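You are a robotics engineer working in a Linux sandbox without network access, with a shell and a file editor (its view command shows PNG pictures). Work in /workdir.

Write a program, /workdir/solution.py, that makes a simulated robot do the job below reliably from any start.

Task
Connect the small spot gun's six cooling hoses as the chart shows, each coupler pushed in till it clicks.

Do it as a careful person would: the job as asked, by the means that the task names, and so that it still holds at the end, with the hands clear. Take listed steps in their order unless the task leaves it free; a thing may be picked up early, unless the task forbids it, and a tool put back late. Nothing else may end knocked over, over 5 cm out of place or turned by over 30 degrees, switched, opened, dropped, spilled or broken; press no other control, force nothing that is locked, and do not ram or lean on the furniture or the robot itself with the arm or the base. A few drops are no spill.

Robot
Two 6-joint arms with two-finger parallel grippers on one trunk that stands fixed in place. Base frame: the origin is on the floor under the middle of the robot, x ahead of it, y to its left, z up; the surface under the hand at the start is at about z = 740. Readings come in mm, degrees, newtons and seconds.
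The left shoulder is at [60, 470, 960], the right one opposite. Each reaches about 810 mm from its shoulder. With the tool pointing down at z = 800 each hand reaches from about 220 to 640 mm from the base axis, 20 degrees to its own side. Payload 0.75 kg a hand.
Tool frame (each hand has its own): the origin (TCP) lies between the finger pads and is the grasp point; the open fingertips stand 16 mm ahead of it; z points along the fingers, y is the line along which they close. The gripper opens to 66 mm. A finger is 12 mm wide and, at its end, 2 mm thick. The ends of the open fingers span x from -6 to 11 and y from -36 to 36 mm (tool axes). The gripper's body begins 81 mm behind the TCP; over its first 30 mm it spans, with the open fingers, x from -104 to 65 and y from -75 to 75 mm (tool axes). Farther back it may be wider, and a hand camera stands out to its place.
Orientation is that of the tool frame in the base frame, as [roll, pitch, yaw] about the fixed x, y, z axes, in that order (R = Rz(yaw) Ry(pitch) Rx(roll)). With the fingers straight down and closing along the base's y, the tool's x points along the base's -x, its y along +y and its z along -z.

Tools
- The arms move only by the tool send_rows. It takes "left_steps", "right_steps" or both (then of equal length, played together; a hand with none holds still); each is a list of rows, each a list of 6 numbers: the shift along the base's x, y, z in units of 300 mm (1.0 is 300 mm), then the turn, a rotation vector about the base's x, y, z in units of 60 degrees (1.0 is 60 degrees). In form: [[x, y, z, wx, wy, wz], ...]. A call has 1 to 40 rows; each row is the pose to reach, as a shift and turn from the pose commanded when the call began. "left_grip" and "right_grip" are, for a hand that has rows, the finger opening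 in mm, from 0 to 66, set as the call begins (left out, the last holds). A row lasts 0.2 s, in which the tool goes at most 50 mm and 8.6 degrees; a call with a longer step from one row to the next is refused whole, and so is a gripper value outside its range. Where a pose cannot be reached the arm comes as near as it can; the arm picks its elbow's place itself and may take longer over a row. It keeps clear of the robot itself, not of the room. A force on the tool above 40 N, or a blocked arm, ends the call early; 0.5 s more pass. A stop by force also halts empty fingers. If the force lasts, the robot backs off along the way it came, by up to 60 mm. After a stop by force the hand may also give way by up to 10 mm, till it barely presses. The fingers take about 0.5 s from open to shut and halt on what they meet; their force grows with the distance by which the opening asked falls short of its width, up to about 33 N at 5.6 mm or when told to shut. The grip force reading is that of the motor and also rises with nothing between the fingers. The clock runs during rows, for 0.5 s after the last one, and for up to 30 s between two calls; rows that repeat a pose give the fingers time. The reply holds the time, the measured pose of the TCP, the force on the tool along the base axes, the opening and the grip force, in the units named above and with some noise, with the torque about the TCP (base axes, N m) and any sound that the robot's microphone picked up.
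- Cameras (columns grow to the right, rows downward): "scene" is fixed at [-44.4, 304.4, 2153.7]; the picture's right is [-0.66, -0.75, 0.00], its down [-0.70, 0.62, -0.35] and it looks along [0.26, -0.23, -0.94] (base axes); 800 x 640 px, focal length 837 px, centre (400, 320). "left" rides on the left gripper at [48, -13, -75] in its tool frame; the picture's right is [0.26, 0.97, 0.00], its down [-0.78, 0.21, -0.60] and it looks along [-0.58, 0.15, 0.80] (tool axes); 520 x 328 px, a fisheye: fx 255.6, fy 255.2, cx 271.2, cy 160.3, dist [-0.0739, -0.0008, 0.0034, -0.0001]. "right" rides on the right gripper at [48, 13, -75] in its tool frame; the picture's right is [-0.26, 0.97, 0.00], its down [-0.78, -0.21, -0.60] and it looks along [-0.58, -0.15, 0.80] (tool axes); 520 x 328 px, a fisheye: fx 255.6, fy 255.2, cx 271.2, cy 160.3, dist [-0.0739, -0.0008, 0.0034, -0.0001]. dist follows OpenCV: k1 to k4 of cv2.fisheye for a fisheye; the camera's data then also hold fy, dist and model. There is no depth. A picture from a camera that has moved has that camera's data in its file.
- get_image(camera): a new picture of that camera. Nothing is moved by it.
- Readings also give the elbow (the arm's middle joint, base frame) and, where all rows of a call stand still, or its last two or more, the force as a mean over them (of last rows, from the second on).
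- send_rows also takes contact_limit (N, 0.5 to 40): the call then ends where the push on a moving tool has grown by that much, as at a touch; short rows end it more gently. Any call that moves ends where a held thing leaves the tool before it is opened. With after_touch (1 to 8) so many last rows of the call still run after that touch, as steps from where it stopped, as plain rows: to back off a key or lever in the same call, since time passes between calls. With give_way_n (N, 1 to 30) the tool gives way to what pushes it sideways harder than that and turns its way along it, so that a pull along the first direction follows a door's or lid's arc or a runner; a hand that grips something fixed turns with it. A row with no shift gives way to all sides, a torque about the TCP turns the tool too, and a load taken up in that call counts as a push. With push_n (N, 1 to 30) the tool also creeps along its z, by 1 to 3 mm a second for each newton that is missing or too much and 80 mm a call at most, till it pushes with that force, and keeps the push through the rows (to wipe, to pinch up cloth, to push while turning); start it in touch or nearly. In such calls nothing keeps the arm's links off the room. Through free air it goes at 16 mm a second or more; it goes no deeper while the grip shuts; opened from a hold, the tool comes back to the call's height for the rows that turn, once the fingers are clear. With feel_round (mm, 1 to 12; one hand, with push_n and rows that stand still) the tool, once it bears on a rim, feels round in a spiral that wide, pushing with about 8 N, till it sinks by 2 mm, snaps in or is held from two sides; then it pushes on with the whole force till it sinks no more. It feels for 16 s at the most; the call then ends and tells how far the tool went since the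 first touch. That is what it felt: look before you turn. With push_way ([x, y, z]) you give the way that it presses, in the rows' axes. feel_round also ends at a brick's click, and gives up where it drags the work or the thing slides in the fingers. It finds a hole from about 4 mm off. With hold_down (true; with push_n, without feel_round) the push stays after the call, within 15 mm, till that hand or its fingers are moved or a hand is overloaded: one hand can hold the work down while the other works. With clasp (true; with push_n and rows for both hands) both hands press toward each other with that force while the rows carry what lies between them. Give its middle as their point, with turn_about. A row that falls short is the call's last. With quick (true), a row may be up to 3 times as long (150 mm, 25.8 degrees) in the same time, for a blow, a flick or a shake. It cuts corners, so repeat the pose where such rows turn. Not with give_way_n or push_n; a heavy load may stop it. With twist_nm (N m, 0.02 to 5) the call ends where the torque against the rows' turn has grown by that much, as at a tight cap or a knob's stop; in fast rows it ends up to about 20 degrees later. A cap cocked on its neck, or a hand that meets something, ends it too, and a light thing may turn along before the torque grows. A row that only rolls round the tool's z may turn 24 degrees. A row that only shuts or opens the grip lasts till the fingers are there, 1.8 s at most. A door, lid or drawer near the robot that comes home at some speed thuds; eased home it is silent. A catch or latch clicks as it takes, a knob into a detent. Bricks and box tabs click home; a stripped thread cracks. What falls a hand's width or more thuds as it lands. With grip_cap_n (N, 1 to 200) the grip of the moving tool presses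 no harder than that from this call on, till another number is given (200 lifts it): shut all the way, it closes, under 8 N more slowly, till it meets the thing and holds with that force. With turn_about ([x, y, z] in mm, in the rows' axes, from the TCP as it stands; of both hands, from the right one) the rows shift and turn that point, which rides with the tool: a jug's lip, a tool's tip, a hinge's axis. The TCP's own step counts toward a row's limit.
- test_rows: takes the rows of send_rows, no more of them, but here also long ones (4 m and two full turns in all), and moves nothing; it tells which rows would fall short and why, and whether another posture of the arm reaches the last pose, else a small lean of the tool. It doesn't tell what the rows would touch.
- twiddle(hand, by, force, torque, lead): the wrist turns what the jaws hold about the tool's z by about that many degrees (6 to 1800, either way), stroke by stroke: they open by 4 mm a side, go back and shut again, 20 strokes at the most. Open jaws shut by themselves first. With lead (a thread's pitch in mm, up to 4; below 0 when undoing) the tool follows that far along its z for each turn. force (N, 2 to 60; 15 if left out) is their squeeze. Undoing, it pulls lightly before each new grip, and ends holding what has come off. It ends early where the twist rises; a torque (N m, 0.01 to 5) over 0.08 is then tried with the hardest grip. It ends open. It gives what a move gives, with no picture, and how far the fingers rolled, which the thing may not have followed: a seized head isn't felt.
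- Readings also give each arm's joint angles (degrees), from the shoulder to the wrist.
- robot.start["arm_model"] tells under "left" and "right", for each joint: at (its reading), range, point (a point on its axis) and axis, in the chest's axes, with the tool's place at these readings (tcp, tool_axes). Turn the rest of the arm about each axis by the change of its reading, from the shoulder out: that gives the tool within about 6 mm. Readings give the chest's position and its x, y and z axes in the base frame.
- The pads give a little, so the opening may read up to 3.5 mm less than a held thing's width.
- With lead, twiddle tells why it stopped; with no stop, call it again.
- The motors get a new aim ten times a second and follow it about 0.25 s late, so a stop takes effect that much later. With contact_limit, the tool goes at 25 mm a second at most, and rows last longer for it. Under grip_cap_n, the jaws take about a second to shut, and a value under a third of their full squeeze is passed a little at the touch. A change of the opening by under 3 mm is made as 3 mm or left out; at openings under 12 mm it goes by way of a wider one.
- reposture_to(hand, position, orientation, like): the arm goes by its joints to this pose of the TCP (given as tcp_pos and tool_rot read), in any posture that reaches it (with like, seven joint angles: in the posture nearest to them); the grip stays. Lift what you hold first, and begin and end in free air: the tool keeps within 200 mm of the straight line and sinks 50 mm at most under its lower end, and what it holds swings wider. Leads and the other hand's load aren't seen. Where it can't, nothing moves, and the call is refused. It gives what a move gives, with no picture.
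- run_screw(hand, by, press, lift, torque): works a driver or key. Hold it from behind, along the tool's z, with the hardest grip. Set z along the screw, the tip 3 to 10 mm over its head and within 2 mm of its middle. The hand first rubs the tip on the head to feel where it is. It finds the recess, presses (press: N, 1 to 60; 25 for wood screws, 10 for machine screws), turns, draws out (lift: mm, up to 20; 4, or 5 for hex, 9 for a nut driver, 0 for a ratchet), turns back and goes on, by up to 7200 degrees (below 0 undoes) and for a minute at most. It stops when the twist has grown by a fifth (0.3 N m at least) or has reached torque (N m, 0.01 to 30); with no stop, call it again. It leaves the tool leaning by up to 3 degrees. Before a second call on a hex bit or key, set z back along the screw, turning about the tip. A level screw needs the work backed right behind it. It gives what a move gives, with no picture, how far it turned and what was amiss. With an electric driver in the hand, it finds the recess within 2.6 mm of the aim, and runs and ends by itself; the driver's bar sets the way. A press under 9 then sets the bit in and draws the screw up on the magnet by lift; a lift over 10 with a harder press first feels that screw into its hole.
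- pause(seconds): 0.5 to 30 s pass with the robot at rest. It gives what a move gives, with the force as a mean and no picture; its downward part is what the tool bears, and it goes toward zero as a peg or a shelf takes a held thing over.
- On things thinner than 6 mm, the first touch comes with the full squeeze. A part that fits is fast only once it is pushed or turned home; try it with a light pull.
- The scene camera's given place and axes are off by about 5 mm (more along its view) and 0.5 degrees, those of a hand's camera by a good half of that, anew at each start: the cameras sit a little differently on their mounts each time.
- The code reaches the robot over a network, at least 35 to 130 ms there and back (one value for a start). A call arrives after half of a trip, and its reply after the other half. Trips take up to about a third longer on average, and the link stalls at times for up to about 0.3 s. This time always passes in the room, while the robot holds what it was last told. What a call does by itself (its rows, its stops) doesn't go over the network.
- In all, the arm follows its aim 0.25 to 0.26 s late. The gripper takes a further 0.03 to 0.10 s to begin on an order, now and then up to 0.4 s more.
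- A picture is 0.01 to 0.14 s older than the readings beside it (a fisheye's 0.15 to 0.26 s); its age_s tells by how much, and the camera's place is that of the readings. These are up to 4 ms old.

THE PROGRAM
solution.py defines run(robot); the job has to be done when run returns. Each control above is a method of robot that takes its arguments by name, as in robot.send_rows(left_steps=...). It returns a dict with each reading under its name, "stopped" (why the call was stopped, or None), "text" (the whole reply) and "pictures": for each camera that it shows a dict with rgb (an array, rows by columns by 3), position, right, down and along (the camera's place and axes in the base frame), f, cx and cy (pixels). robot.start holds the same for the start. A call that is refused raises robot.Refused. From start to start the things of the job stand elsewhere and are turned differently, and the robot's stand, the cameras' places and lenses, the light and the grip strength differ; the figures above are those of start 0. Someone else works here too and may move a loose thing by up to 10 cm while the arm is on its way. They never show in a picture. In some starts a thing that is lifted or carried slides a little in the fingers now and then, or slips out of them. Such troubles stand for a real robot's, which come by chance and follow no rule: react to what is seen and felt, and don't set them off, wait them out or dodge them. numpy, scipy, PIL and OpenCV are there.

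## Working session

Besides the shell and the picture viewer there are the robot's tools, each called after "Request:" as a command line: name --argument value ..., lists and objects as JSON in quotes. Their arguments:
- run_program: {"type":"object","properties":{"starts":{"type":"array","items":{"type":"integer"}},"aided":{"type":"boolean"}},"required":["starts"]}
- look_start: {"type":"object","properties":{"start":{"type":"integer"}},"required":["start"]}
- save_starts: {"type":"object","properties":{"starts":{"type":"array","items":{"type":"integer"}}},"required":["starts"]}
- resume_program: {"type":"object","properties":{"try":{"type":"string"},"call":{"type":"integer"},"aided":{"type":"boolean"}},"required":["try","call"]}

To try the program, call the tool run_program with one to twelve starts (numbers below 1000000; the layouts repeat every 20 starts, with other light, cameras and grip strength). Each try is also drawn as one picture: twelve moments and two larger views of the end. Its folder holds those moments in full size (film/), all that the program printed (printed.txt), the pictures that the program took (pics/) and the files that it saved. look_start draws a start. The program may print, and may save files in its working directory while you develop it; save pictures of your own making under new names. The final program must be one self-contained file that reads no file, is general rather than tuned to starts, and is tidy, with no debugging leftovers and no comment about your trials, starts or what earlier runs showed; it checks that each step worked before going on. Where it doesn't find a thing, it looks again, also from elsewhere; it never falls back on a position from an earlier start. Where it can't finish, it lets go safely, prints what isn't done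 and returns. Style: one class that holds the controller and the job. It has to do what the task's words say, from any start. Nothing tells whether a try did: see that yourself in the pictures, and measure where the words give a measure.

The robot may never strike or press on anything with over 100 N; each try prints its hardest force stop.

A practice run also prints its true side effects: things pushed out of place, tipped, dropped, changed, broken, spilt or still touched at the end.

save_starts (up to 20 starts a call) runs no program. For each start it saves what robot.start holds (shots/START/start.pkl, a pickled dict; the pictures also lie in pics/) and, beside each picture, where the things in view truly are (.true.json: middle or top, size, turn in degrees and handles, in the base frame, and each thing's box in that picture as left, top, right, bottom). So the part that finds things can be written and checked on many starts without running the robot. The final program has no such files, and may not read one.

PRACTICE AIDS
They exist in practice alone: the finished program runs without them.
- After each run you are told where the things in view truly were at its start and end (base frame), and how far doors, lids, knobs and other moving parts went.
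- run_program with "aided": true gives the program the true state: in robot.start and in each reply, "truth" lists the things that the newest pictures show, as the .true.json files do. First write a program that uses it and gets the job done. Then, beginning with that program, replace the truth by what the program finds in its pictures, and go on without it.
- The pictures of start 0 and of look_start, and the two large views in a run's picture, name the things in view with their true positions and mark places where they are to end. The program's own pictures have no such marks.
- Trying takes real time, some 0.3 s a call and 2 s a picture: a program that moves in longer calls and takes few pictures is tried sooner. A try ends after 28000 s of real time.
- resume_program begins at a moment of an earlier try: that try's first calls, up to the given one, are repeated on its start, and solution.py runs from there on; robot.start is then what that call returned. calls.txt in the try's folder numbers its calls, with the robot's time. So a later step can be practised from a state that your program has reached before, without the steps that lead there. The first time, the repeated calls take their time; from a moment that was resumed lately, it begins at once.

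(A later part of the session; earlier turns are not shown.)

View /workdir/v/m.png

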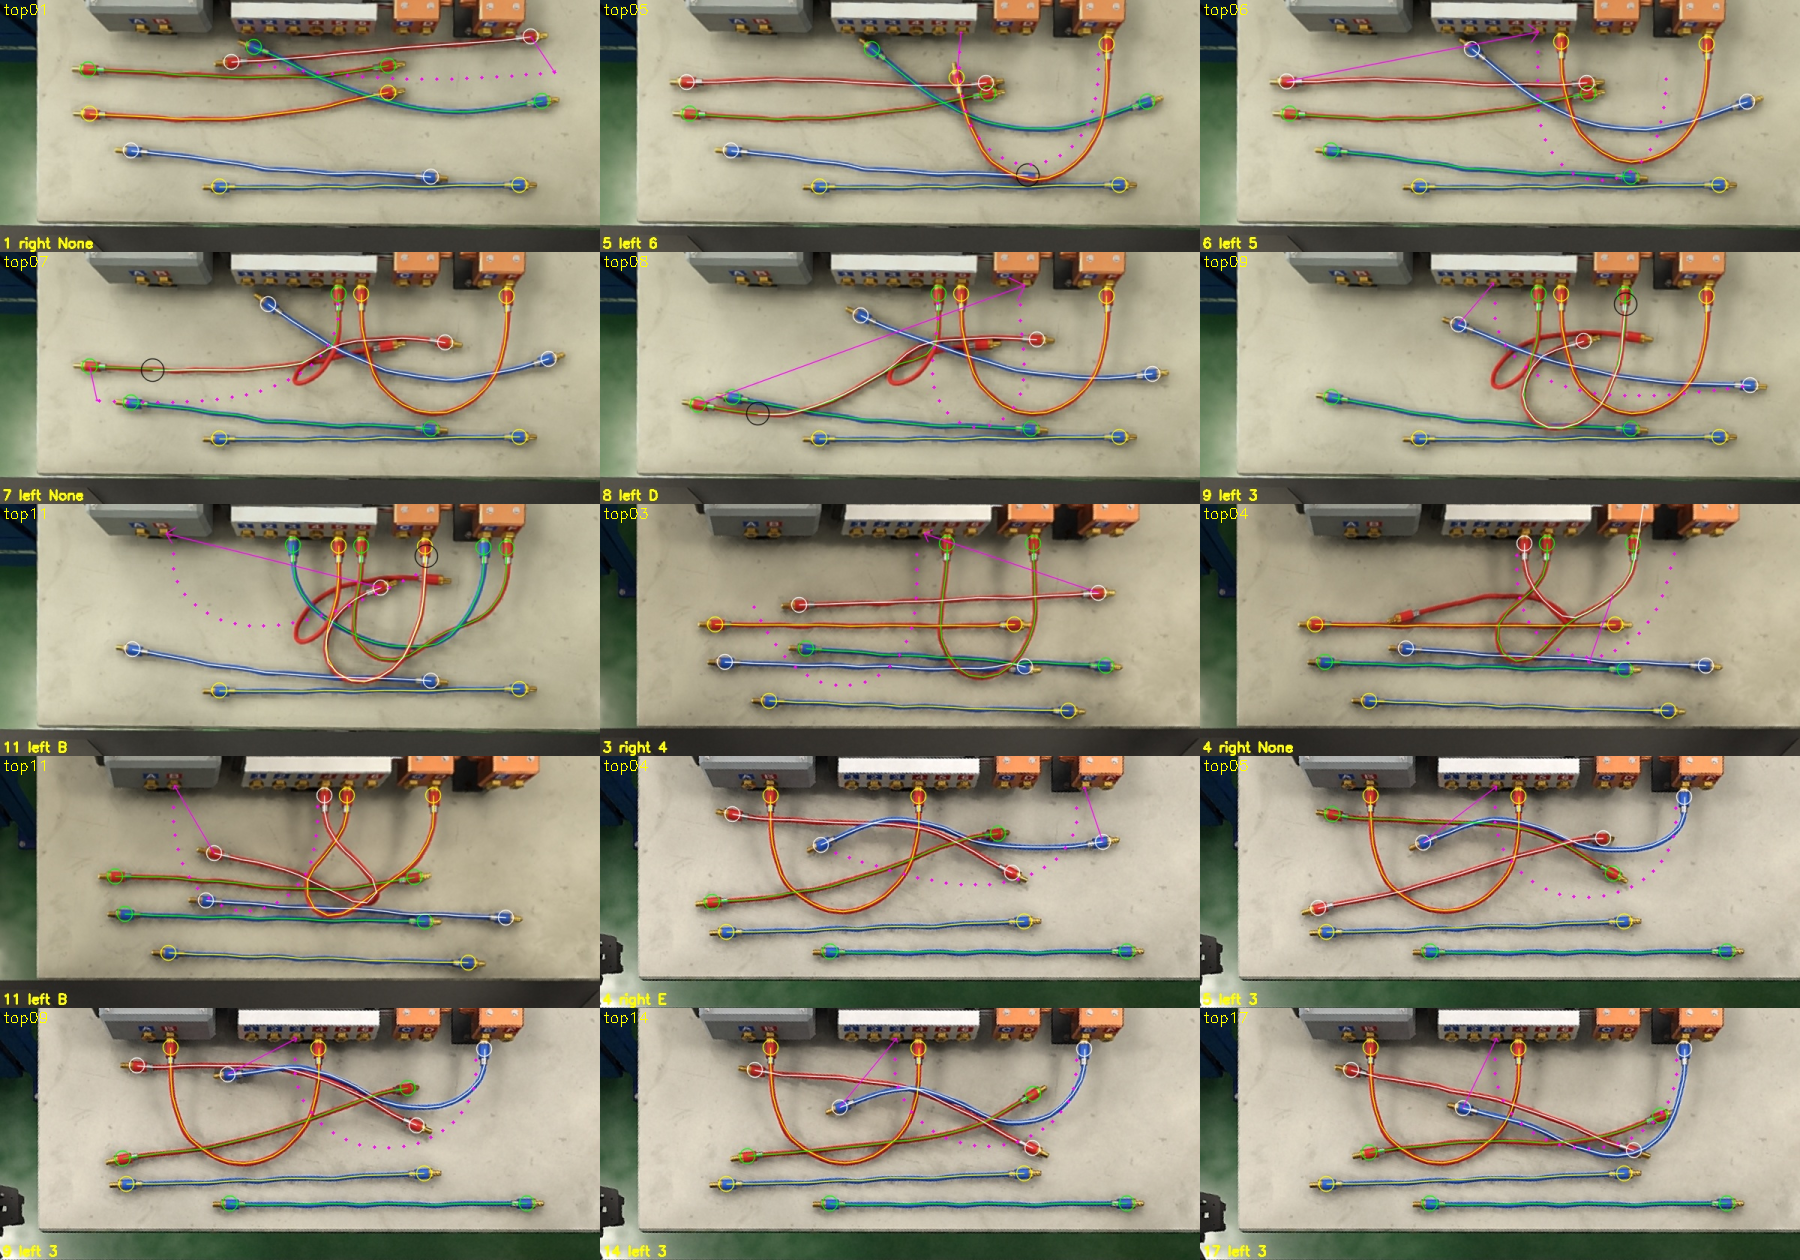

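```bash
cd /workdir && wc -l main.py && sed -n 1,420p main.py
```

```text
1190 main.py
"""Connects the spot gun's six cooling hoses as its chart shows.

The scene camera finds the gun and traces the hoses. One coupler at a time is then picked up and
pushed into its socket, guided by the camera of the hand that holds it. Lengths are in mm, angles in
degrees, and poses are 4 x 4 matrices in the base frame.
"""
import itertools
from collections import namedtuple
from functools import reduce

import cv2
import numpy as np
from numpy.linalg import inv, norm
from scipy.spatial import KDTree
from scipy.spatial.transform import Rotation as Rot

EX, EY, EZ = np.eye(3)
HANDS = ('left', 'right')

# The chart: the two sockets of each hose, the left one first.
CHART = {'blue': ['A1', '2C', '3E'], 'red': ['B4', '5D', '6F']}
COLOUR = {name: colour for colour, pairs in CHART.items() for name in ''.join(pairs)}
PARTNER = {a: b for pairs in CHART.values() for pair in pairs for a, b in (pair, pair[::-1])}

# The gun's frame lies in the mouth of socket 1, with x into the socket and z up.
SOCKET_Y = dict(zip('AB123456CDEF', (166, 130, 0, -36, -72, -108, -144, -180, -245, -281, -374, -410)))
BORE_RADIUS, LABEL = 4.9, np.array([7.5, 0, 25.2])
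GUN_BOXES = [((7, 130), (45, 250), (-24, 80)), ((7, 130), (-430, 45), (-22, 42)), ((70, 130), (-430, 45), (42, 85)),
             ((0, 7), (-420, 176), (-10, 10)), ((20, 130), (-400, 200), (-62, -22))]
TABLE_EDGE_X, TABLE_EDGE_Y = -297, 359

# In the base frame: the robot's own deck, which the grippers must keep out of, and the heights of things.
DECK = ((-1000, 179), (-1000, 1000), (0, 841))
TABLE_Z, HOSE_Z, LYING_Z, SOCKET_Z, CARRY_Z, TRAVEL_Z = 740, 744.5, 748.5, 802, 852, 930

# A coupler's frame lies in the middle of its body, with x toward its tip. Parts: from, to, radius, surface.
NOTHING, TINT, BRASS, STEEL = range(4)
COUPLER = [(-31, -25, 4.5, TINT), (-25, -15, 5.6, STEEL), (-15, 7, 8.5, TINT), (7, 14, 8.5, BRASS),
           (14, 15, 8.2, TINT), (15, 29, 4.0, BRASS)]
TIP, SEATED, STUB, HOSE_LENGTH, TRACE_STEP = 29, -15, 27, 446, 5
LINKS, SPRINGINESS = 20, 500  # a hose as a chain from coupler to coupler; its stiffness over a coupler's friction

# In the tool's frame, with a finger's y counted from its pad: the finger's end as its camera sees it, and cross
# sections of fingers and gripper (z, least x, greatest x, greatest y).
FINGER_RIDGE, FINGER_TIP, FINGER_HEEL, FINGER_BACK = np.array(
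    [[10.0, 9.1, 6.8], [8.3, .8, 19.4], [-1.7, .3, 18.1], [-8.7, 2.3, -.9]])
FINGER_SECTIONS = [(19.4, -2, 8.5, 2.5), (6.8, -6, 10, 9), (-6, -10, 11, 10), (-20, -13, 13, 14), (-34, -18, 15, 20),
                   (-48, -23, 20, 25), (-64, -28, 27, 28)]
BODY_SECTIONS = [(-68, 30, 65, 32), (-81, -40, 15, 75), (-81, -104, 65, 28), (-140, -45, 45, 45)]
LOOK_OPENING, GRASP_OPENING = 44, 26

# Ways to hold a thing: tilt back over the hose, lean to the side, and turn about the vertical.
PLUG_GRIPS = list(itertools.product((20, 28, 12), (0, -10, 10, -20, 20), [0]))
SHIFT_GRIPS = list(itertools.product((20, 0), (0, -12, 12, -24, 24, -35, 35), (0, 180)))

# Pushes on a coupler in newtons, each with the depth that its tip must have reached before.
PUSHES = [(1, -9), (4, -9), (8, 1), (13, 6), (30, 7), (13, 7), (38, 7), (13, 7), (46, 7), (13, 7), (56, 7)]

UPPER_ARM, FOREARM, HAND_LENGTH = 305.9, 300, 200
TOOL_IN_WRIST = np.column_stack([-EZ, EY, EX])
JOINT_RANGE = np.array([[-120, 10.5, 20, -120, 10, -168], [120, 175, 160, 120, 121, 168]])
DEAD_BAND = np.array([.14, 1.0, .33, .1, .22, .1])
STIFFNESS = np.array([220, 265, 227, 110, 110, 110])  # N m per radian

CHANNELS = {'red': (1, -2, .3), 'blue': (-.7, -.6, 1), 'brass': (.2, .8, -1), 'light': (.33, .33, .33)}

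End = namedtuple('End', 'pose score socket')
Hose = namedtuple('Hose', 'colour shape ends')
Step = namedtuple('Step', 'at yaw cost parents')
Edges = namedtuple('Edges', 'points along brighter channels')
Grasp = namedtuple('Grasp', 'hand colour thing on_hose held way_out')
Plan = namedtuple('Plan', 'cost grasp socket goal')


# Geometry

def unit(v):
    return v / np.maximum(norm(v, axis=-1, keepdims=True), 1e-12)


def turn(rotvec):
    return Rot.from_rotvec(rotvec, degrees=True).as_matrix()


def rotvec(R):
    return Rot.from_matrix(R[..., :3, :3]).as_rotvec(degrees=True)


def pose(position=(0, 0, 0), rotation=np.eye(3)):
    T = np.tile(np.eye(4), np.shape(position)[:-1] + (1, 1))
    T[..., :3, :3], T[..., :3, 3] = rotation, position
    return T


def rolled(angle):
    return pose(rotation=turn(angle * EX))


def raised(T, height):
    return pose(np.maximum(T[..., :3, 3], [-np.inf, -np.inf, height]), T[..., :3, :3])


def apply(T, points):
    return np.asarray(points, float) @ T[:3, :3].T + T[:3, 3]


def heading(yaw, pitch=0):
    yaw, pitch = np.broadcast_arrays(np.radians(yaw), np.radians(pitch))
    return np.stack([np.cos(yaw) * np.cos(pitch), np.sin(yaw) * np.cos(pitch), np.sin(pitch)], -1)


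def axes_along(yaw, pitch=0):
    return np.stack([heading(yaw, pitch), heading(yaw + 90), heading(yaw, pitch + 90)], -1)


def level_pose(position, yaw):
    return pose(position, axes_along(yaw))


def bearing(v):
    return np.degrees(np.arctan2(v[..., 1], v[..., 0]))


def wrap(angle):
    return (angle + 180) % 360 - 180


def lattice(*axes):
    return np.stack(np.meshgrid(*axes, indexing='ij'), -1).reshape(-1, len(axes)).astype(float)


def span(reach, step):
    return np.arange(-round(reach / step), round(reach / step) + 1) * step


def excess(value, limit):
    return np.maximum(value - limit, 0)


def resample(line, links):
    along = np.r_[0, norm(np.diff(line, axis=0), axis=1).cumsum()]
    return np.column_stack([np.interp(np.linspace(0, along[-1], links + 1), along, column) for column in line.T])


def box_distance(points, boxes):
    """How far each point lies outside the nearest box."""
    columns = np.moveaxis(points, -1, 0).astype(np.float32, order='C')
    return reduce(np.minimum, (reduce(np.maximum, (np.maximum(low - c, c - high) for c, (low, high) in zip(columns, box)))
                               for box in boxes))


# Arms

def joints_at(shoulder, T):
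    """Waist, upper arm, elbow and the three wrist angles that put the tool at T."""
    wrist = T[..., :3, 3] - HAND_LENGTH * T[..., :3, 2] - shoulder
    reach = norm(wrist, axis=-1)
    slope = np.degrees(np.arcsin(wrist[..., 2] / reach))
    up, down = (np.degrees(np.arccos(np.clip((a * a + reach ** 2 - b * b) / (2 * a * reach), -1, 1)))
                for a, b in ((UPPER_ARM, FOREARM), (FOREARM, UPPER_ARM)))
    M = axes_along(bearing(wrist), slope - down).swapaxes(-1, -2) @ T[..., :3, :3] @ TOOL_IN_WRIST.T
    hand = np.degrees([np.arctan2(M[..., 1, 0], -M[..., 2, 0]), np.arccos(np.clip(M[..., 0, 0], -1, 1)),
                       np.arctan2(M[..., 0, 1], M[..., 0, 2])])
    return np.stack([bearing(wrist), slope + up, up + down, *hand], -1)


def tool_at(shoulder, q):
    waist, upper, lower = q[..., 0], q[..., 1], q[..., 1] - q[..., 2]
    R = axes_along(waist, lower) @ Rot.from_euler('XYX', q[..., 3:], degrees=True).as_matrix() @ TOOL_IN_WRIST
    wrist = shoulder + UPPER_ARM * heading(waist, upper) + FOREARM * heading(waist, lower)
    return pose(wrist + HAND_LENGTH * R[..., 2], R)


def tool_yaw(shoulder, T):
    """The tool's yaw, counted through the range of the wrist."""
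    waist = bearing(T[..., :3, 3] - HAND_LENGTH * T[..., :3, 2] - shoulder)
    return waist + wrap(bearing(T[..., :3, 1]) - 90 - waist)


def route(shoulder, poses, stride=28):
    """Closely spaced tool poses on the straight lines from the first pose through the others."""
    legs = []
    for A, B in zip(poses, poses[1:]):
        spin = (tool_yaw(shoulder, B) - tool_yaw(shoulder, A)) * EZ
        rest, shift = rotvec(turn(-spin) @ B[:3, :3] @ A[:3, :3].T), (B - A)[:3, 3]
        count = int(max(norm(shift) / stride, (norm(spin) + norm(rest)) / 5)) + 1
        k = np.arange(1, count + 1)[:, None] / count
        legs.append(pose(A[:3, 3] + k * shift, turn(k * spin) @ turn(k * rest) @ A[:3, :3]))
    return np.concatenate(legs)


def strain(q):
    """Cost of an arm's posture: it grows near the joints' limits, and steeply beyond them."""
    beyond = np.maximum(JOINT_RANGE[0] - q, q - JOINT_RANGE[1])
    return .4 * excess(40, q[..., 2]) + .3 * excess(25, q[..., 4]) + 8 * excess(beyond, -1.5).sum(-1)


def holding(tilt, lean=0, flip=0, on_hose=False):
    """Pose of the tool in the frame of the thing that it holds, as deep as the table allows at that lean."""
    R, lean = turn(-tilt * EY) @ np.diag([-1, 1, -1]), np.radians(abs(lean))
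    depth = (5 - 5.5 * np.sin(lean) if on_hose else 7.3 - 9 * np.sin(lean)) / np.cos(lean)
    return level_pose((0, 0, 0), flip) @ pose([-4.5, 0, -depth] - R @ (FINGER_TIP * [1, 0, 1]), R)


def taking(things, grips, on_hose=False):
    """Poses of the tool that take each lying thing with each grip."""
    return things[..., None, :, :] @ [rolled(grip[1]) @ holding(*grip, on_hose) for grip in grips]


def hovering(tool):
    return tool @ pose([12, 0, -50])


def gripper_points(tools, opening):
    """Points on the gripper at each pose, nine to a cross section."""
    sections = [(z, low, high, y + opening / 2) for z, low, high, y in FINGER_SECTIONS] + BODY_SECTIONS
    points = np.vstack([lattice(np.linspace(low, high, 3), (-y, 0, y), [z]) for z, low, high, y in sections])
    return points @ tools[..., :3, :3].swapaxes(-1, -2) + tools[..., None, :3, 3]


# Hoses

def hose_from(colour, ends, path):
    """A hose by its traced path; an end that isn't seen is put where the path leads."""
    if len(ends) < 2:
        yaw = bearing(path[-1] - path[-4])
        ends = [ends[0], End(level_pose(path[-1] * [1, 1, 0] + STUB * heading(yaw) + LYING_Z * EZ, yaw), 0, None)]
    return Hose(colour, resample(np.vstack([ends[0].pose[:3, 3], path, ends[1].pose[:3, 3]]), LINKS), ends)


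def crowd_of(hoses):
    """A search tree of points along the hoses and their couplers, and in the room below them."""
    coupler = np.vstack([lattice((-12, -4, 4, 10), (-4, 4), [4]), lattice((18, 25), [0], [0])])
    points = np.vstack([np.empty((0, 3))] + [resample(hose.shape, 5 * LINKS) for hose in hoses]
                       + [apply(end.pose, coupler) for hose in hoses for end in hose.ends])
    points = np.vstack([points - drop * EZ for drop in range(0, 70, 6)])
    return KDTree(points[points[:, 2] > TABLE_Z - 2])


def dragged(hose, nodes, ways, released):
    """Where a hose comes to lie when each of these nodes is led along its way (x, y, turn).

    The hose is taken for a level elastic rod that rubs on the table with its couplers alone. Its state is the place
    of its first node and the angles of its links.
    """
    count, links, anchored = len(nodes), np.diff(hose.shape[:, :2], axis=0), bool(hose.ends[0].socket)
    lengths = .985 * norm(links, axis=1)
    rest = np.r_[hose.shape[0, :2], np.unwrap(np.radians(bearing(links)))]
    marks = np.column_stack([np.zeros(count), np.full(count, LINKS), nodes])
    levers = lengths * (marks[..., None] > np.arange(LINKS))
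    one = np.eye(LINKS + 2)
    bends, gripped = np.diff(one[2:], axis=0), one[2 + np.minimum(nodes, LINKS - 1)]
    springs = SPRINGINESS * bends.T @ bends
    state = np.tile(rest, (count, 1))

    def directions(quarters=0):
        return heading(np.degrees(state[:, 2:]) + 90 * quarters)[..., :2]

    def places():
        return state[:, None, :2] + levers @ directions()

    stages = [(a + k * (b - a), True) for a, b in zip(ways, ways[1:]) for k in (.25, .5, .75, 1)]
    for aim, held in stages + [(ways[-1], not released)] * 4:
        goal, slid = places(), np.full((count, 3), 10.)
        goal[:, 2] = aim[:, :2]
        turned = rest + gripped * np.radians(aim[:, 2:])
        clamps = 100 * SPRINGINESS * (held * gripped + anchored * one[2])
        drags = clamps + .01 * SPRINGINESS * one[2:].sum(0)
        for _ in range(4):
            grips = np.repeat([1, 1, 0] / np.maximum(slid, .1) + [10 * anchored, 0, 10 * held], 2, 1)
            J = np.concatenate([np.tile(np.eye(2), (count, 3, 1, 1)),
                                levers[:, :, None] * directions(1).swapaxes(1, 2)[:, None]], -1).reshape(count, 6, -1)
            pulls = J.swapaxes(1, 2) * grips[:, None]
            load = pulls @ (goal - places()).reshape(count, 6, 1) + (clamps * (turned - state) - state @ springs)[..., None]
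            state = state + np.linalg.solve(pulls @ J + springs + drags[:, None] * one, load)[..., 0]
            slid = norm(places() - goal, axis=-1)
    flat = np.concatenate([state[:, None, :2], lengths[:, None] * directions()], 1).cumsum(1)
    return np.dstack([flat, np.full((count, LINKS + 1), LYING_Z)])


def link_yaws(shapes):
    return np.unwrap(bearing(np.diff(shapes, axis=-2)) % 360, period=360)


def winding(shapes, seat, name):
    """The yaw of a hose's last end, counted from where it has to point in that socket to leave a plain loop."""
    yaw = link_yaws(shapes)[..., -1]
    return yaw - 360 * (SOCKET_Y[name] < SOCKET_Y[seat]) if seat else wrap(yaw)


# Pictures

def pixels(pic, points):
    x, y, z = np.moveaxis((points - pic['position']) @ np.transpose([pic['right'], pic['down'], pic['along']]), -1, 0)
    if pic.get('model') == 'fisheye':
        r = np.maximum(np.hypot(x, y), 1e-9)
        t = np.arctan2(r, z)
        scale = t * np.polyval([*pic['dist'][::-1], 1], t * t) / r
    else:
        scale = 1 / np.maximum(z, 1e-6)
    return np.stack([pic['f'] * x * scale + pic['cx'], pic.get('fy', pic['f']) * y * scale + pic['cy']], -1)


def in_picture(pic, uv):
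    return ((uv > 1) & (uv < np.array(pic['rgb'].shape[1::-1]) - 2)).all(-1)


def sample(image, uv):
    flat = uv.reshape(-1, 2).astype(np.float32)
    padded = np.concatenate([flat, np.zeros((512 - len(flat) % 512, 2), np.float32)]).reshape(-1, 512, 2)
    values = cv2.remap(image, padded, None, cv2.INTER_LINEAR, borderMode=cv2.BORDER_REPLICATE)
    return values.reshape((-1,) + image.shape[2:])[:len(flat)].reshape(uv.shape[:-1] + image.shape[2:])


def colour_maps(pic):
    """How red, blue, brassy and dark each pixel is (0 to 1), with the table taken as white."""
    if 'maps' not in pic:
        rgb = pic['rgb'].astype(np.float32)
        uv = pixels(pic, lattice(np.arange(200, 520, 5), np.arange(-500, 500, 5), [TABLE_Z]))
        table = sample(rgb, uv[in_picture(pic, uv)])
        white = np.median(table[table.min(1) >= .7 * np.percentile(table.min(1), 85)], 0)
        r, g, b = np.moveaxis(rgb / white, -1, 0)
        maps = dict(red=(r - g - abs(g - b)) / .65, blue=(b - np.maximum(r, g)) / .52,
                    brass=(np.minimum(r, g) - b - np.maximum(r - g - .25, 0)) / .35,
                    dark=(.45 - np.maximum.reduce([r, g, b])) / .1)
        pic['maps'] = {name: np.clip(m, 0, 1) for name, m in maps.items()}
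    return pic['maps']


def seen(pic, name, points):
    """A colour map's values where the picture shows these points."""
    uv = pixels(pic, points)
    return sample(colour_maps(pic)[name], uv) * in_picture(pic, uv)


# The scene camera's view

def find_gun(pic):
    """Pose of the gun by its row of sockets and labels, and how well these fit."""
    def scores(places):
        total = 0
        for name, offset in SOCKET_Y.items():
            at = np.column_stack([places[:, :2], np.full(len(places), SOCKET_Z)]) + offset * heading(places[:, 2] + 90)
            for shift, weight in (((0, -7, 0), 1), ((0, 7, 0), 1), ((3, 0, 10), 1), ((0, 0, -8), 1),
                                  ((0, -18, 0), -2), ((0, 18, 0), -2)):
                total = total + weight * seen(pic, 'brass', at + shift)
            total = total + sum(seen(pic, COLOUR[name], at + LABEL + side * EY) for side in (-8, 8))
        return total / (4 * len(SOCKET_Y))

    coarse = lattice(np.arange(400, 660, 4), np.arange(-100, 350, 4), span(9, 1.5))
    fine = coarse[scores(coarse).argmax()] + lattice(span(5, .5), span(4, .5), span(1.5, .25))
    score = scores(fine)
    x, y, yaw = fine[score.argmax()]
    return level_pose([x, y, SOCKET_Z], yaw), score.max()


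def socket_pose(gun, name):
    return gun @ pose(SOCKET_Y[name] * EY)


def blank_gun(pic, gun):
    """Clears the gun out of the colour maps, and adds maps of all that may hide a hose."""
    maps = colour_maps(pic)
    cover = np.zeros_like(maps['red'])
    for ys, top in (((45, 250), 80), ((-428, 45), 42)):
        corners = pixels(pic, apply(gun, np.vstack([lattice([0], ys, [-12]), lattice([8, 400], ys, [-20, top])])))
        cv2.fillConvexPoly(cover, cv2.convexHull(corners.round().astype(np.int32)), 1)
    for name in ('red', 'blue', 'brass'):
        maps[name] *= 1 - cover
    for colour, other in itertools.permutations(CHART):
        maps['over ' + colour] = cv2.dilate(np.maximum.reduce([cover, maps[other], maps['brass'], maps['dark']]),
                                            np.ones((3, 3)))


def coupler_scores(pic, colour, places):
    """How well a lying coupler fits at each (x, y, yaw)."""
    centre = np.column_stack([places[:, :2], np.full(len(places), LYING_Z)])
    axis, side = heading(places[:, 2]), heading(places[:, 2] + 90)

    def mean(name, along, across):
        return np.mean([seen(pic, name, centre + s * axis + t * side) for s in along for t in across], 0)

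    body = mean(colour, (-12, -4, 3), (-6, 0, 6)) - .3 * mean(colour, (-10, 0), (-12, 12))
    brass = (mean('brass', (11,), (-5, 0, 5)) + 2 * mean('brass', (19, 25), (-1.5, 1.5))) / 3
    neck = mean(colour, (-30, -35), (-2, 2)) - mean(colour, (-21, -19), (-2, 2))
    return np.minimum(.4 * body + .35 * brass + .25 * neck, 2 * np.minimum(body, brass))


def find_couplers(pic, colour, seated):
    """What looks like a lying coupler of that colour, apart from the seated ones."""
    spots = lattice(np.arange(130, 660, 2.5), np.arange(-620, 620, 2.5), [LYING_Z])
    spots = spots[seen(pic, colour, spots) > .5]
    around = np.vstack([radius * heading(np.arange(0, 360, 15)) for radius in (11, 22)])
    spots = spots[seen(pic, 'brass', spots[:, None] + around).max(1) > .35]
    for end in seated:
        spots = spots[norm(pixels(pic, spots) - pixels(pic, end.pose[:3, 3]), axis=1) > 7]
    places = np.column_stack([np.repeat(spots[:, :2], 36, 0), np.tile(np.arange(0, 360, 10), len(spots))])
    scores, found = coupler_scores(pic, colour, places), []
    while len(found) < 9 - len(seated) and scores.max(initial=0) > .4:
        near = places[scores.argmax()] + lattice(span(2, .5), span(2, .5), span(9, 1.5))
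        fine = coupler_scores(pic, colour, near)
        x, y, yaw = near[fine.argmax()]
        found.append(End(level_pose([x, y, LYING_Z], yaw), fine.max(), None))
        scores[norm(places[:, :2] - (x, y), axis=1) < 13] = 0
    return found


def hose_height(distance):
    """Height of a hose at that distance from a seated coupler."""
    k = min(max(distance, 0) / 170, 1)
    return SOCKET_Z - (SOCKET_Z - HOSE_Z) * k * k * (3 - 2 * k)


def follow(pic, colour, end):
    """The likeliest courses of a hose from one of its ends, step by step."""
    turns = np.array([-22, -13, -7, -3, 0, 3, 7, 13, 22])
    at, yaw = apply(end.pose, [-STUB * EX]), bearing(-end.pose[None, :3, 0])
    cost, bend = np.zeros(1), np.zeros(1)
    steps = [Step(at, yaw, cost, [0])]
    for length in range(TRACE_STEP, HOSE_LENGTH, TRACE_STEP):
```

```bash
cd /workdir && sed -n 420,820p main.py
```

```text
    for length in range(TRACE_STEP, HOSE_LENGTH, TRACE_STEP):
        z = hose_height(length if end.socket else np.inf)
        parent, change = np.repeat(np.arange(len(at)), len(turns)), np.tile(turns, len(at))
        yaw = yaw[parent] + change
        at = at[parent] + heading(yaw) * np.sqrt(TRACE_STEP ** 2 - (z - at[0, 2]) ** 2)
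        at[:, 2] = z
        cut = seen(pic, colour, at + np.array([-7, -2.2, 2.2, 7])[:, None, None] * heading(yaw + 90))
        ridge = (cut[1] + cut[2]) / 4 + np.maximum(cut[1] - cut[0], cut[2] - cut[3]) / 2
        misfit = 1 - np.maximum(ridge, .5 * seen(pic, 'over ' + colour, at))
        cost = cost[parent] + 2 * misfit ** 2 + (change / 16) ** 2 + ((change - bend[parent]) / 12) ** 2
        order = np.argsort(cost)
        cells = np.column_stack([at[order, :2] / 1.5, yaw[order] / 4]).astype(int) @ [1, 10 ** 4, 10 ** 8]
        alive = order[np.sort(np.unique(cells, return_index=True)[1])[:900 if length < .6 * HOSE_LENGTH else 200]]
        at, yaw, cost, bend = at[alive], yaw[alive], cost[alive], .6 * bend[parent[alive]] + .4 * change[alive]
        steps.append(Step(at, yaw, cost, parent[alive]))
    return steps


def course(steps, i):
    """The points that lead to the last step's i-th place."""
    points = []
    for step in steps[::-1]:
        points.append(step.at[i])
        i = step.parents[i]
    return np.array(points[::-1])


def join(ahead, back, slack):
    """Cost and points of the best hose of about the right length in which the courses from two ends meet."""
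    def marks(step, facing, cost):
        return np.column_stack([step.at[:, :2] / 2.5, facing * 6 * heading(step.yaw)[:, :2], np.sqrt(cost)])

    half = HOSE_LENGTH // TRACE_STEP // 2
    offers = [(k, marks(back[k], -1, back[k].cost + (((half + k) * TRACE_STEP - HOSE_LENGTH) / slack) ** 2))
              for k in range(half - 3 * slack // TRACE_STEP, half + 3 * slack // TRACE_STEP + 2)]
    origins = [(k, j) for k, offer in offers for j in range(len(offer))]
    gaps, nearest = KDTree(np.vstack([offer for _, offer in offers])).query(marks(ahead[half], 1, 0 * ahead[half].cost))
    costs = ahead[half].cost + gaps ** 2
    k, j = origins[nearest[costs.argmin()]]
    return costs.min(), np.vstack([course(ahead[:half + 1], costs.argmin()), course(back[:k + 1], j)[-2::-1]])


def trace_hoses(pic, colour, gun, plugged, known):
    """The likeliest ways to read the picture as the hoses of that colour, best first: cost and hoses.

    A hose is the likelier for lying where one of the known hoses lay.
    """
    ends = [End(socket_pose(gun, name) @ pose(SEATED * EX), 1, name) for name in plugged if COLOUR[name] == colour]
    seats = [end.socket for end in ends]
    ends += find_couplers(pic, colour, ends)
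    courses = [follow(pic, colour, end) for end in ends]
    options = []
    for i, j in itertools.combinations_with_replacement(range(len(ends)), 2):
        a, b = ends[i].socket, ends[j].socket
        if (b == PARTNER[a]) if a and PARTNER[a] in seats else (i == j or not b):
            if i == j:
                cost, path = courses[i][-1].cost[0] + 6, course(courses[i], 0)
            else:
                cost, path = join(courses[i], courses[j], 5 + 6 * (bool(a) + bool(b)))
            joined = sorted({i, j})
            hose = hose_from(colour, [ends[k] for k in joined], path)
            moved = min((norm(hose.shape - old.shape[::way], axis=1).max() for old in known for way in (1, -1)), default=99)
            options.append((cost - sum(30 * (ends[k].score - .4) for k in joined) - 5 * (moved < 18), joined, hose))
    options = sorted(options, key=lambda option: option[0])[:40]
    lines = [resample(hose.shape, 2 * LINKS)[:, :2] for *_, hose in options]
    trees = [KDTree(resample(line, 200)) for line in lines]
    shared = np.array([[(tree.query(line)[0] < 4).sum() for line in lines] for tree in trees])
    readings = []
    for count in range(len(CHART[colour]) + 1):
        for chosen in itertools.combinations(range(len(options)), count):
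            used = [j for k in chosen for j in options[k][1]]
            if len(set(used)) == len(used):
                overlap = sum(.7 * shared[pair] + 3 * excess(shared[pair], 24) for pair in itertools.combinations(chosen, 2))
                missing = 90 * (len(CHART[colour]) - count) + 100 * len(set(range(len(seats))) - set(used))
                readings.append((sum(options[k][0] for k in chosen) + overlap + missing, chosen))
    DEBUG_TRACE(ends, options)  #D
    return [(total, [options[k][2] for k in chosen]) for total, chosen in sorted(readings)[:30]]


# The hand cameras' view

def register(scene, pic, centre, offset):
    """The offset from the scene picture's frame to a hand picture's around a point, and how well they match."""
    def patch(picture, middle, reach):
        spots = middle + lattice(span(reach, 2), span(reach, 2), [0])
        shown = in_picture(picture, pixels(picture, spots)) * (1 - seen(picture, 'dark', spots))
        maps = np.stack([seen(picture, name, spots) for name in ('red', 'blue', 'brass')] + [shown], -1)
        return cv2.GaussianBlur(maps.reshape(reach + 1, reach + 1, 4).astype(np.float32), (0, 0), 1.3)

    def overlay(a, b):
        return cv2.matchTemplate(np.ascontiguousarray(a), np.ascontiguousarray(b), cv2.TM_CCORR)

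    near, far = patch(pic, centre + offset, 84), patch(scene, centre, 60)
    bell = np.exp(-.5 * (span(60, 2) / 30) ** 2).astype(np.float32)
    weighted = far[..., :3] * np.outer(bell, bell)[..., None]
    match = 2 * overlay(near[..., :3], weighted) / (
        overlay((near[..., :3] ** 2).sum(-1), np.outer(bell, bell))
        + overlay(near[..., 3], (far[..., :3] * weighted).sum(-1)) + 15)
    shifts = lattice(span(24, 2), span(24, 2), [0])
    best = (match.ravel() - (norm(shifts, axis=1) / 60) ** 2).argmax()
    return offset + shifts[best], match.ravel()[best]


def coupler_surface(eye, targets, margin=0):
    """What of a coupler the rays from eye through the targets meet first (the coupler's frame)."""
    d = targets - eye
    a, b = np.maximum((d[:, 1:] ** 2).sum(1), 1e-12), d[:, 1:] @ eye[1:]
    forward = np.where(abs(d[:, 0]) < 1e-9, 1e-9, d[:, 0])
    nearest, met = np.full(len(d), np.inf), np.full(len(d), NOTHING)
    for start, stop, radius, surface in COUPLER:
        square = b * b - a * (eye[1:] @ eye[1:] - (radius + margin) ** 2)
        root = np.sqrt(np.maximum(square, 0))
        faces = np.array([start - margin - eye[0], stop + margin - eye[0]])[:, None] / forward
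        enter, leave = np.maximum((-b - root) / a, faces.min(0)), np.minimum((-b + root) / a, faces.max(0))
        hit = (square > 0) & (enter < leave) & (enter < nearest)
        nearest[hit], met[hit] = enter[hit], surface
    return met


def radial(angle):
    return np.roll(heading(angle), 1, -1)


def flanks(eye, start, stop, radius):
    """Points on the two outlines of a cylinder along x, as seen from eye."""
    facing, spread = bearing(eye[1:]), np.degrees(np.arccos(min(radius / norm(eye[1:]), 1)))
    along = np.arange(start + 1, stop - .5, 1.5)[:, None] * EX
    return np.vstack([along + radius * radial(facing + side * spread) for side in (-1, 1)])


def coupler_edges(eye, colour):
    sides = np.vstack([flanks(eye, *part[:3]) for part in COUPLER[1:]])
    rims = np.vstack([s * EX + radius * radial(np.linspace(0, 360, int(radius * 4.5), endpoint=False)) for s, radius in
                      ((-25, 4.5), (-25, 5.6), (-15, 5.6), (-15, 8.5), (7, 8.5), (14, 8.5), (28.5, 3.8))])
    points, along = np.vstack([sides, rims]), np.vstack([np.tile(EX, (len(sides), 1)), unit(np.cross(EX, rims))])
    across = unit(np.cross(along, points - eye))
    met = [coupler_surface(eye, points + k * across) for k in (-.9, -.15, .15, .9)]
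    tint, brass = ((met[2] == surface) * 1 - (met[1] == surface) for surface in (TINT, BRASS))
    side = np.where(tint != 0, tint, brass)
    keep = (met[0] == met[1]) & (met[2] == met[3]) & (side != 0)
    return Edges(points[keep], along[keep], (across * side[:, None])[keep], np.where(tint != 0, colour, 'brass')[keep])


def hose_edges(eye, colour):
    points = flanks(eye, -14, 14, 4.5)
    return Edges(points, np.tile(EX, (len(points), 1)), points * [0, -1, -1], np.full(len(points), colour))


def finger_edges(opening):
    rows = [((a + k * (b - a) + opening / 2 * EY) * mirror, unit(b - a) * mirror, np.multiply(out, mirror), 'light')
            for mirror in ([1, 1, 1], [1, -1, 1])
            for a, b, out, count in ((FINGER_TIP, FINGER_RIDGE, [1, 0, 1], 10), (FINGER_TIP, FINGER_HEEL, [0, -1, 1], 6),
                                     (FINGER_HEEL, FINGER_BACK, [-1, -1, 0], 10))
            for k in np.linspace(.15, .85, count)]
    return Edges(*map(np.array, zip(*rows)))


def socket_edges(name, plugged, reach):
    """Outlines of the labels and of the empty bores within reach of a socket, in that socket's frame."""
    rows = []
    for other, y in SOCKET_Y.items():
        centre = (y - SOCKET_Y[name]) * EY
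        if norm(centre) <= reach:
            if other not in plugged:
                rows += [(centre + BORE_RADIUS * out, np.cross(EX, out), out, 'brass')
                         for out in radial(np.arange(0, 360, 18))]
            rows += [(centre + LABEL + side * half * out + k * run, run, -side * out, COLOUR[other])
                     for out, run, half, length in ((EY, EZ, 12, 8), (EZ, EY, 10, 10))
                     for side in (-1, 1) for k in np.linspace(-length, length, 7)]
    return Edges(*map(np.array, zip(*rows)))


def edge_pixels(pic, T, edges):
    """Pixels of the edge points, and the normals there toward the brighter side."""
    uv = pixels(pic, apply(T, edges.points))
    normal = unit(pixels(pic, apply(T, edges.points + .1 * edges.along)) - uv)[:, ::-1] * [1, -1]
    side = ((pixels(pic, apply(T, edges.points + .1 * edges.brighter)) - uv) * normal).sum(1)
    return uv, normal * np.sign(side)[:, None]


def edge_rises(pic, edges, uv, normal, blur):
    """How much each edge's channel rises across it, with the edges at the pixels uv (..., edges, 2)."""
    rises = np.zeros(uv.shape[:-1], np.float32)
    for name in set(edges.channels):
        if (name, blur) not in pic:
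            pic[name, blur] = cv2.GaussianBlur(pic['rgb'].astype(np.float32) @ np.float32(CHANNELS[name]), (0, 0), blur)
        these = edges.channels == name
        at, step = uv[..., these, :], max(blur, 1) * normal[these]
        rises[..., these] = sample(pic[name, blur], at + step) - sample(pic[name, blur], at - step)
    return rises * in_picture(pic, uv)


def search(pic, T, edges, doubt):
    """The pose near T, by random trials, at which the edges fit best; doubt is T's error along and about its axes."""
    rng, moves = np.random.default_rng(0), np.zeros((1, 6))
    edges = Edges(*(part[::1 + len(part) // 110] for part in edges))
    normal = edge_pixels(pic, T, edges)[1]
    for spread, blur, count in ((1, 4, 4000), (.35, 2.5, 1500), (.15, 1.5, 1000)):
        moves = rng.choice(moves, count) + spread * rng.normal(size=(count, 6)) * doubt
        points = edges.points @ turn(moves[:, 3:]).transpose(0, 2, 1) + moves[:, None, :3]
        score = np.tanh(edge_rises(pic, edges, pixels(pic, apply(T, points)), normal, blur) / 40).sum(1)
        moves = moves[np.argsort(.3 * ((moves / doubt) ** 2).sum(1) - score)[:30]]
    return T @ pose(moves[0, :3], turn(moves[0, 3:]))


def fit(pic, guess, outline, doubt):
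    """A thing's pose near the guess, its edges, and how well the picture bears out each of them (0 to 1)."""
    doubt = np.array(doubt, float)
    T = search(pic, guess, outline(guess), doubt)
    for reach in (4, 3, 2, 1.5, 1.5):
        edges = outline(T)
        uv, normal = edge_pixels(pic, T, edges)
        offsets = span(reach + .5, .25)
        rises = edge_rises(pic, edges, uv + offsets[:, None, None] * normal, normal, .7)
        peak = np.clip(rises.argmax(0), 1, len(offsets) - 2)
        a, b, c = (rises[peak + k, np.arange(len(uv))] for k in (-1, 0, 1))
        found = offsets[peak] + .25 * np.clip((a - c) / np.minimum(2 * (a - 2 * b + c), -1e-3), -.5, .5)
        weight = np.clip((b - 6) / 14, 0, 1) * (peak == rises.argmax(0))
        nudged = (pixels(pic, apply(T @ pose(e[:3], turn(e[3:])), edges.points)) for e in .01 * np.eye(6))
        J = np.column_stack([((moved - uv) * normal).sum(1) / .01 for moved in nudged])
        off, step = np.r_[(inv(guess) @ T)[:3, 3], rotvec(inv(guess) @ T)], np.zeros(6)
        for scale in (reach, reach / 2, reach / 3, reach / 3):
            w = weight / (1 + ((found - J @ step) / scale) ** 2) ** 2
            step = np.linalg.solve(J.T @ (J * w[:, None]) + np.diag(doubt ** -2), J.T @ (w * found) - off / doubt ** 2)
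        T = T @ pose(step[:3], turn(step[3:]))
    return T, edges, weight * (abs(found - J @ step) < .9)


def fit_thing(pic, guess, colour, on_hose, doubt):
    """Pose of a coupler or of a stretch of hose, and the share of its outline that is seen."""
    edges_from = hose_edges if on_hose else coupler_edges
    T, edges, support = fit(pic, guess, lambda T: edges_from(apply(inv(T), pic['position']), colour), doubt)
    DEBUG_FIT(pic, T, edges, support)  #D
    return T, support.mean()


def fit_socket(pic, guess, name, plugged, coupler, doubt, reach=170):
    """Pose of a socket, seen past the held coupler (if any), and the number of edge points that bear it out."""
    edges = socket_edges(name, plugged, reach)

    def outline(T):
        shown = in_picture(pic, pixels(pic, apply(T, edges.points)))
        if coupler is not None:
            points = apply(inv(coupler) @ T, edges.points)
            shown &= coupler_surface(apply(inv(coupler), pic['position']), points, 1) == NOTHING
        return Edges(*(part[shown] for part in edges))

    T, used, support = fit(pic, guess, outline, doubt)
    DEBUG_FIT(pic, T, used, support)  #D
    return T, support.sum()


class HoseFitter:
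    """Controls the arms and does the job."""

    def __init__(self, robot):
        self.robot, self.reading = robot, robot.start
        chest = np.array(robot.start['chest position'])
        self.shoulder = {hand: chest + robot.start['arm_model'][hand]['point'][1] for hand in HANDS}
        self.command = {hand: self.read_pose(hand) for hand in HANDS}
        self.side = {hand: np.zeros(6) for hand in HANDS}  # where each joint stands in its dead band, -1 to 1
        self.skew = {hand: pose() for hand in HANDS}  # from the tool's axes as they are read to the true ones
        self.camera_shift = {hand: np.zeros(3) for hand in HANDS}  # in the tool's frame
        self.offset = {hand: np.zeros(3) for hand in HANDS}  # from the scene camera's frame to the hand's
        self.gun_offset, self.gun_skew = {}, {}  # offset and skew as last seen at the sockets
        self.gun = self.scene = None
        self.hoses, self.plugged, self.clicked = [], [], []
        self.snapped = False
        self.failures, self.shifts = [], 0  # since the last coupler went in
        self.rng = np.random.default_rng(0)

    # Moving

    def read_pose(self, hand):
        angles = self.reading[hand + '_tool_rot']
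        return pose(self.reading[hand + '_tcp_pos'], Rot.from_euler('xyz', angles, degrees=True).as_matrix())

    def tool(self, hand):
        return self.read_pose(hand) @ self.skew[hand]

    def joints(self, hand, tool):
        return joints_at(self.shoulder[hand], tool @ inv(self.skew[hand]))

    def sag(self, hand):
        """How far each joint's command lies ahead of the joint, friction apart."""
        lead = joints_at(self.shoulder[hand], self.command[hand]) - self.joints(hand, self.tool(hand))
        return wrap(lead) - self.side[hand] * DEAD_BAND

    def send(self, hand, poses, opening=None, **options):
        """Commands the poses as rows; tells whether they all ran."""
        if opening is not None:
            options[hand + '_grip'] = opening
        for first in range(0, len(poses), 40):
            rows, origin = poses[first:first + 40], self.command[hand]
            steps = np.hstack([(rows - origin)[:, :3, 3] / 300, rotvec(rows @ inv(origin)) / 60])
            try:
                self.reading = self.robot.send_rows(**{hand + '_steps': steps.tolist()}, **options)
            except self.robot.Refused as refusal:
                print('REFUSED', refusal)  #D
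                return False
            self.command[hand] = rows[-1]
            self.snapped |= 'snap' in self.reading['text']
            DEBUG_SEND(self, hand)  #D
            if self.reading['stopped'] or 'out of reach' in self.reading['text']:
                self.command[hand], self.side[hand] = self.read_pose(hand), np.zeros(6)
                return False
        return True

    def go(self, hand, *poses, opening=None, gain=1, stride=28):
        """Moves the tool through the poses, leading each joint across the dead band of its friction."""
        start = previous = self.joints(hand, self.tool(hand))
        side, sag, aims = self.side[hand], self.sag(hand), []
        for q in self.joints(hand, route(self.shoulder[hand], [self.tool(hand), *poses], stride)):
            side = side + (np.sign(q - previous) - side) * np.minimum(abs(q - previous) / .1, 1)
            kept = np.exp(-(abs(q - start).max() / 30) ** 2)
            aims.append(start + gain * (q - start) + kept * sag + side * DEAD_BAND)
            previous = q
        self.side[hand] = side
        return self.send(hand, tool_at(self.shoulder[hand], np.array(aims + aims[-1:] * (1 + (len(aims) > 3)))), opening)

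    def grip(self, hand, opening, **options):
        self.send(hand, np.array([self.command[hand]] * 2), opening, **options)
        return self.reading[hand + '_width']

    def press(self, hand, tool, held, sag, force):
        """Aims at that pose of the tool and pushes with that force along the axis of the held coupler."""
        shoulder, coupler, q = self.shoulder[hand], tool @ inv(held), self.joints(hand, tool)
        nudged = tool_at(shoulder, q + .01 * np.eye(6)) @ self.skew[hand] @ inv(held)
        levers = (inv(coupler) @ nudged)[:, 0, 3] / np.radians(.01) / 1000
        self.side[hand] = np.sign(force) * np.tanh((self.joints(hand, coupler @ pose(3 * EX) @ held) - q) / .1)
        goal = tool_at(shoulder, q + sag + self.side[hand] * DEAD_BAND + np.degrees(force * levers / STIFFNESS))
        return self.send(hand, np.array([*route(shoulder, [self.command[hand], goal], 48 if force else 12), goal]))

    def parking(self, hand):
        return pose(self.shoulder[hand] * [1, 1.15, 1] + [140, 0, 90], np.diag([-1, 1, -1]))

    def park(self, hand):
        for _ in range(3):
            if self.go(hand, raised(self.tool(hand), TRAVEL_Z), self.parking(hand)):
                break

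    def let_go(self, hand):
        self.grip(hand, GRASP_OPENING - 1)
        self.go(hand, self.tool(hand) @ pose(-40 * EZ), stride=15)

    # Looking

    def picture(self, camera):
        pic = dict(self.robot.get_image(camera=camera)['pictures'][camera])
        pic['position'] = np.array(pic['position'], float)
        if camera in HANDS:
            fix = self.tool(camera) @ pose(self.camera_shift[camera]) @ inv(self.read_pose(camera))
            pic.update({axis: fix[:3, :3] @ pic[axis] for axis in ('right', 'down', 'along')})
            pic['position'] = apply(fix, pic['position'])
        return pic

    def true_up(self, hand, name, socket):
        """Turns the tool's axes so that a socket that the hand has seen is square with the gun; returns that socket."""
        tool = self.tool(hand)
        fix = pose(tool[:3, 3], self.gun[:3, :3] @ socket[:3, :3].T) @ pose(-tool[:3, 3])
        self.skew[hand] = self.gun_skew[hand] = inv(self.read_pose(hand)) @ fix @ tool
        self.gun_offset[hand] = (fix @ socket - socket_pose(self.gun, name))[:3, 3]
        return fix @ socket

    def locate_gun(self):
        for _ in range(3):
            gun, score = find_gun(self.picture('scene'))
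            print('gun', gun[:3, 3], bearing(gun[:3, 0]), score)  #D
            if score > .4:
                self.gun = gun
                return True
        return False

    def calibrate(self, hand):
        """Finds the camera's true place by the fingertips, and the gun as this hand sees it."""
        frames = []
        for name in ('B1A' if hand == 'left' else 'CD6'):
            socket = socket_pose(self.gun, name)
            view = socket @ pose([-95, 0, 35]) @ holding(20)
            for place in (pose(-60 * EX) @ raised(view, TRAVEL_Z), raised(view, TRAVEL_Z), view):
                self.go(hand, place, opening=66)
                self.grip(hand, 66)
                pic, tool = self.picture(hand), self.tool(hand)
                frames.append(pic['rgb'])
            edges = finger_edges(self.reading[hand + '_width'])
            silhouette = dict(pic, rgb=np.maximum.reduce(frames))
            fingers, _, support = fit(silhouette, tool, lambda T: edges, [2.5, 2.5, 3.5, .01, .01, .01])
            DEBUG_FIT(silhouette, fingers, edges, support)  #D
            print(hand, 'fingers', apply(inv(tool), fingers[:3, 3]), support.mean().round(2))  #D
            if support.mean() < .6:
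                continue
            self.camera_shift[hand] -= apply(inv(tool), fingers[:3, 3])
            pic['position'] += (tool - fingers)[:3, 3]
            found, count = fit_socket(pic, socket, name, self.plugged, None, [10, 10, 8, 3, 3, 4])
            print(hand, 'socket', (found - socket)[:3, 3], rotvec(found), count.round())  #D
            if count > 70:
                self.true_up(hand, name, found)
                self.offset[hand] = self.gun_offset[hand]
                return True
        return False
```

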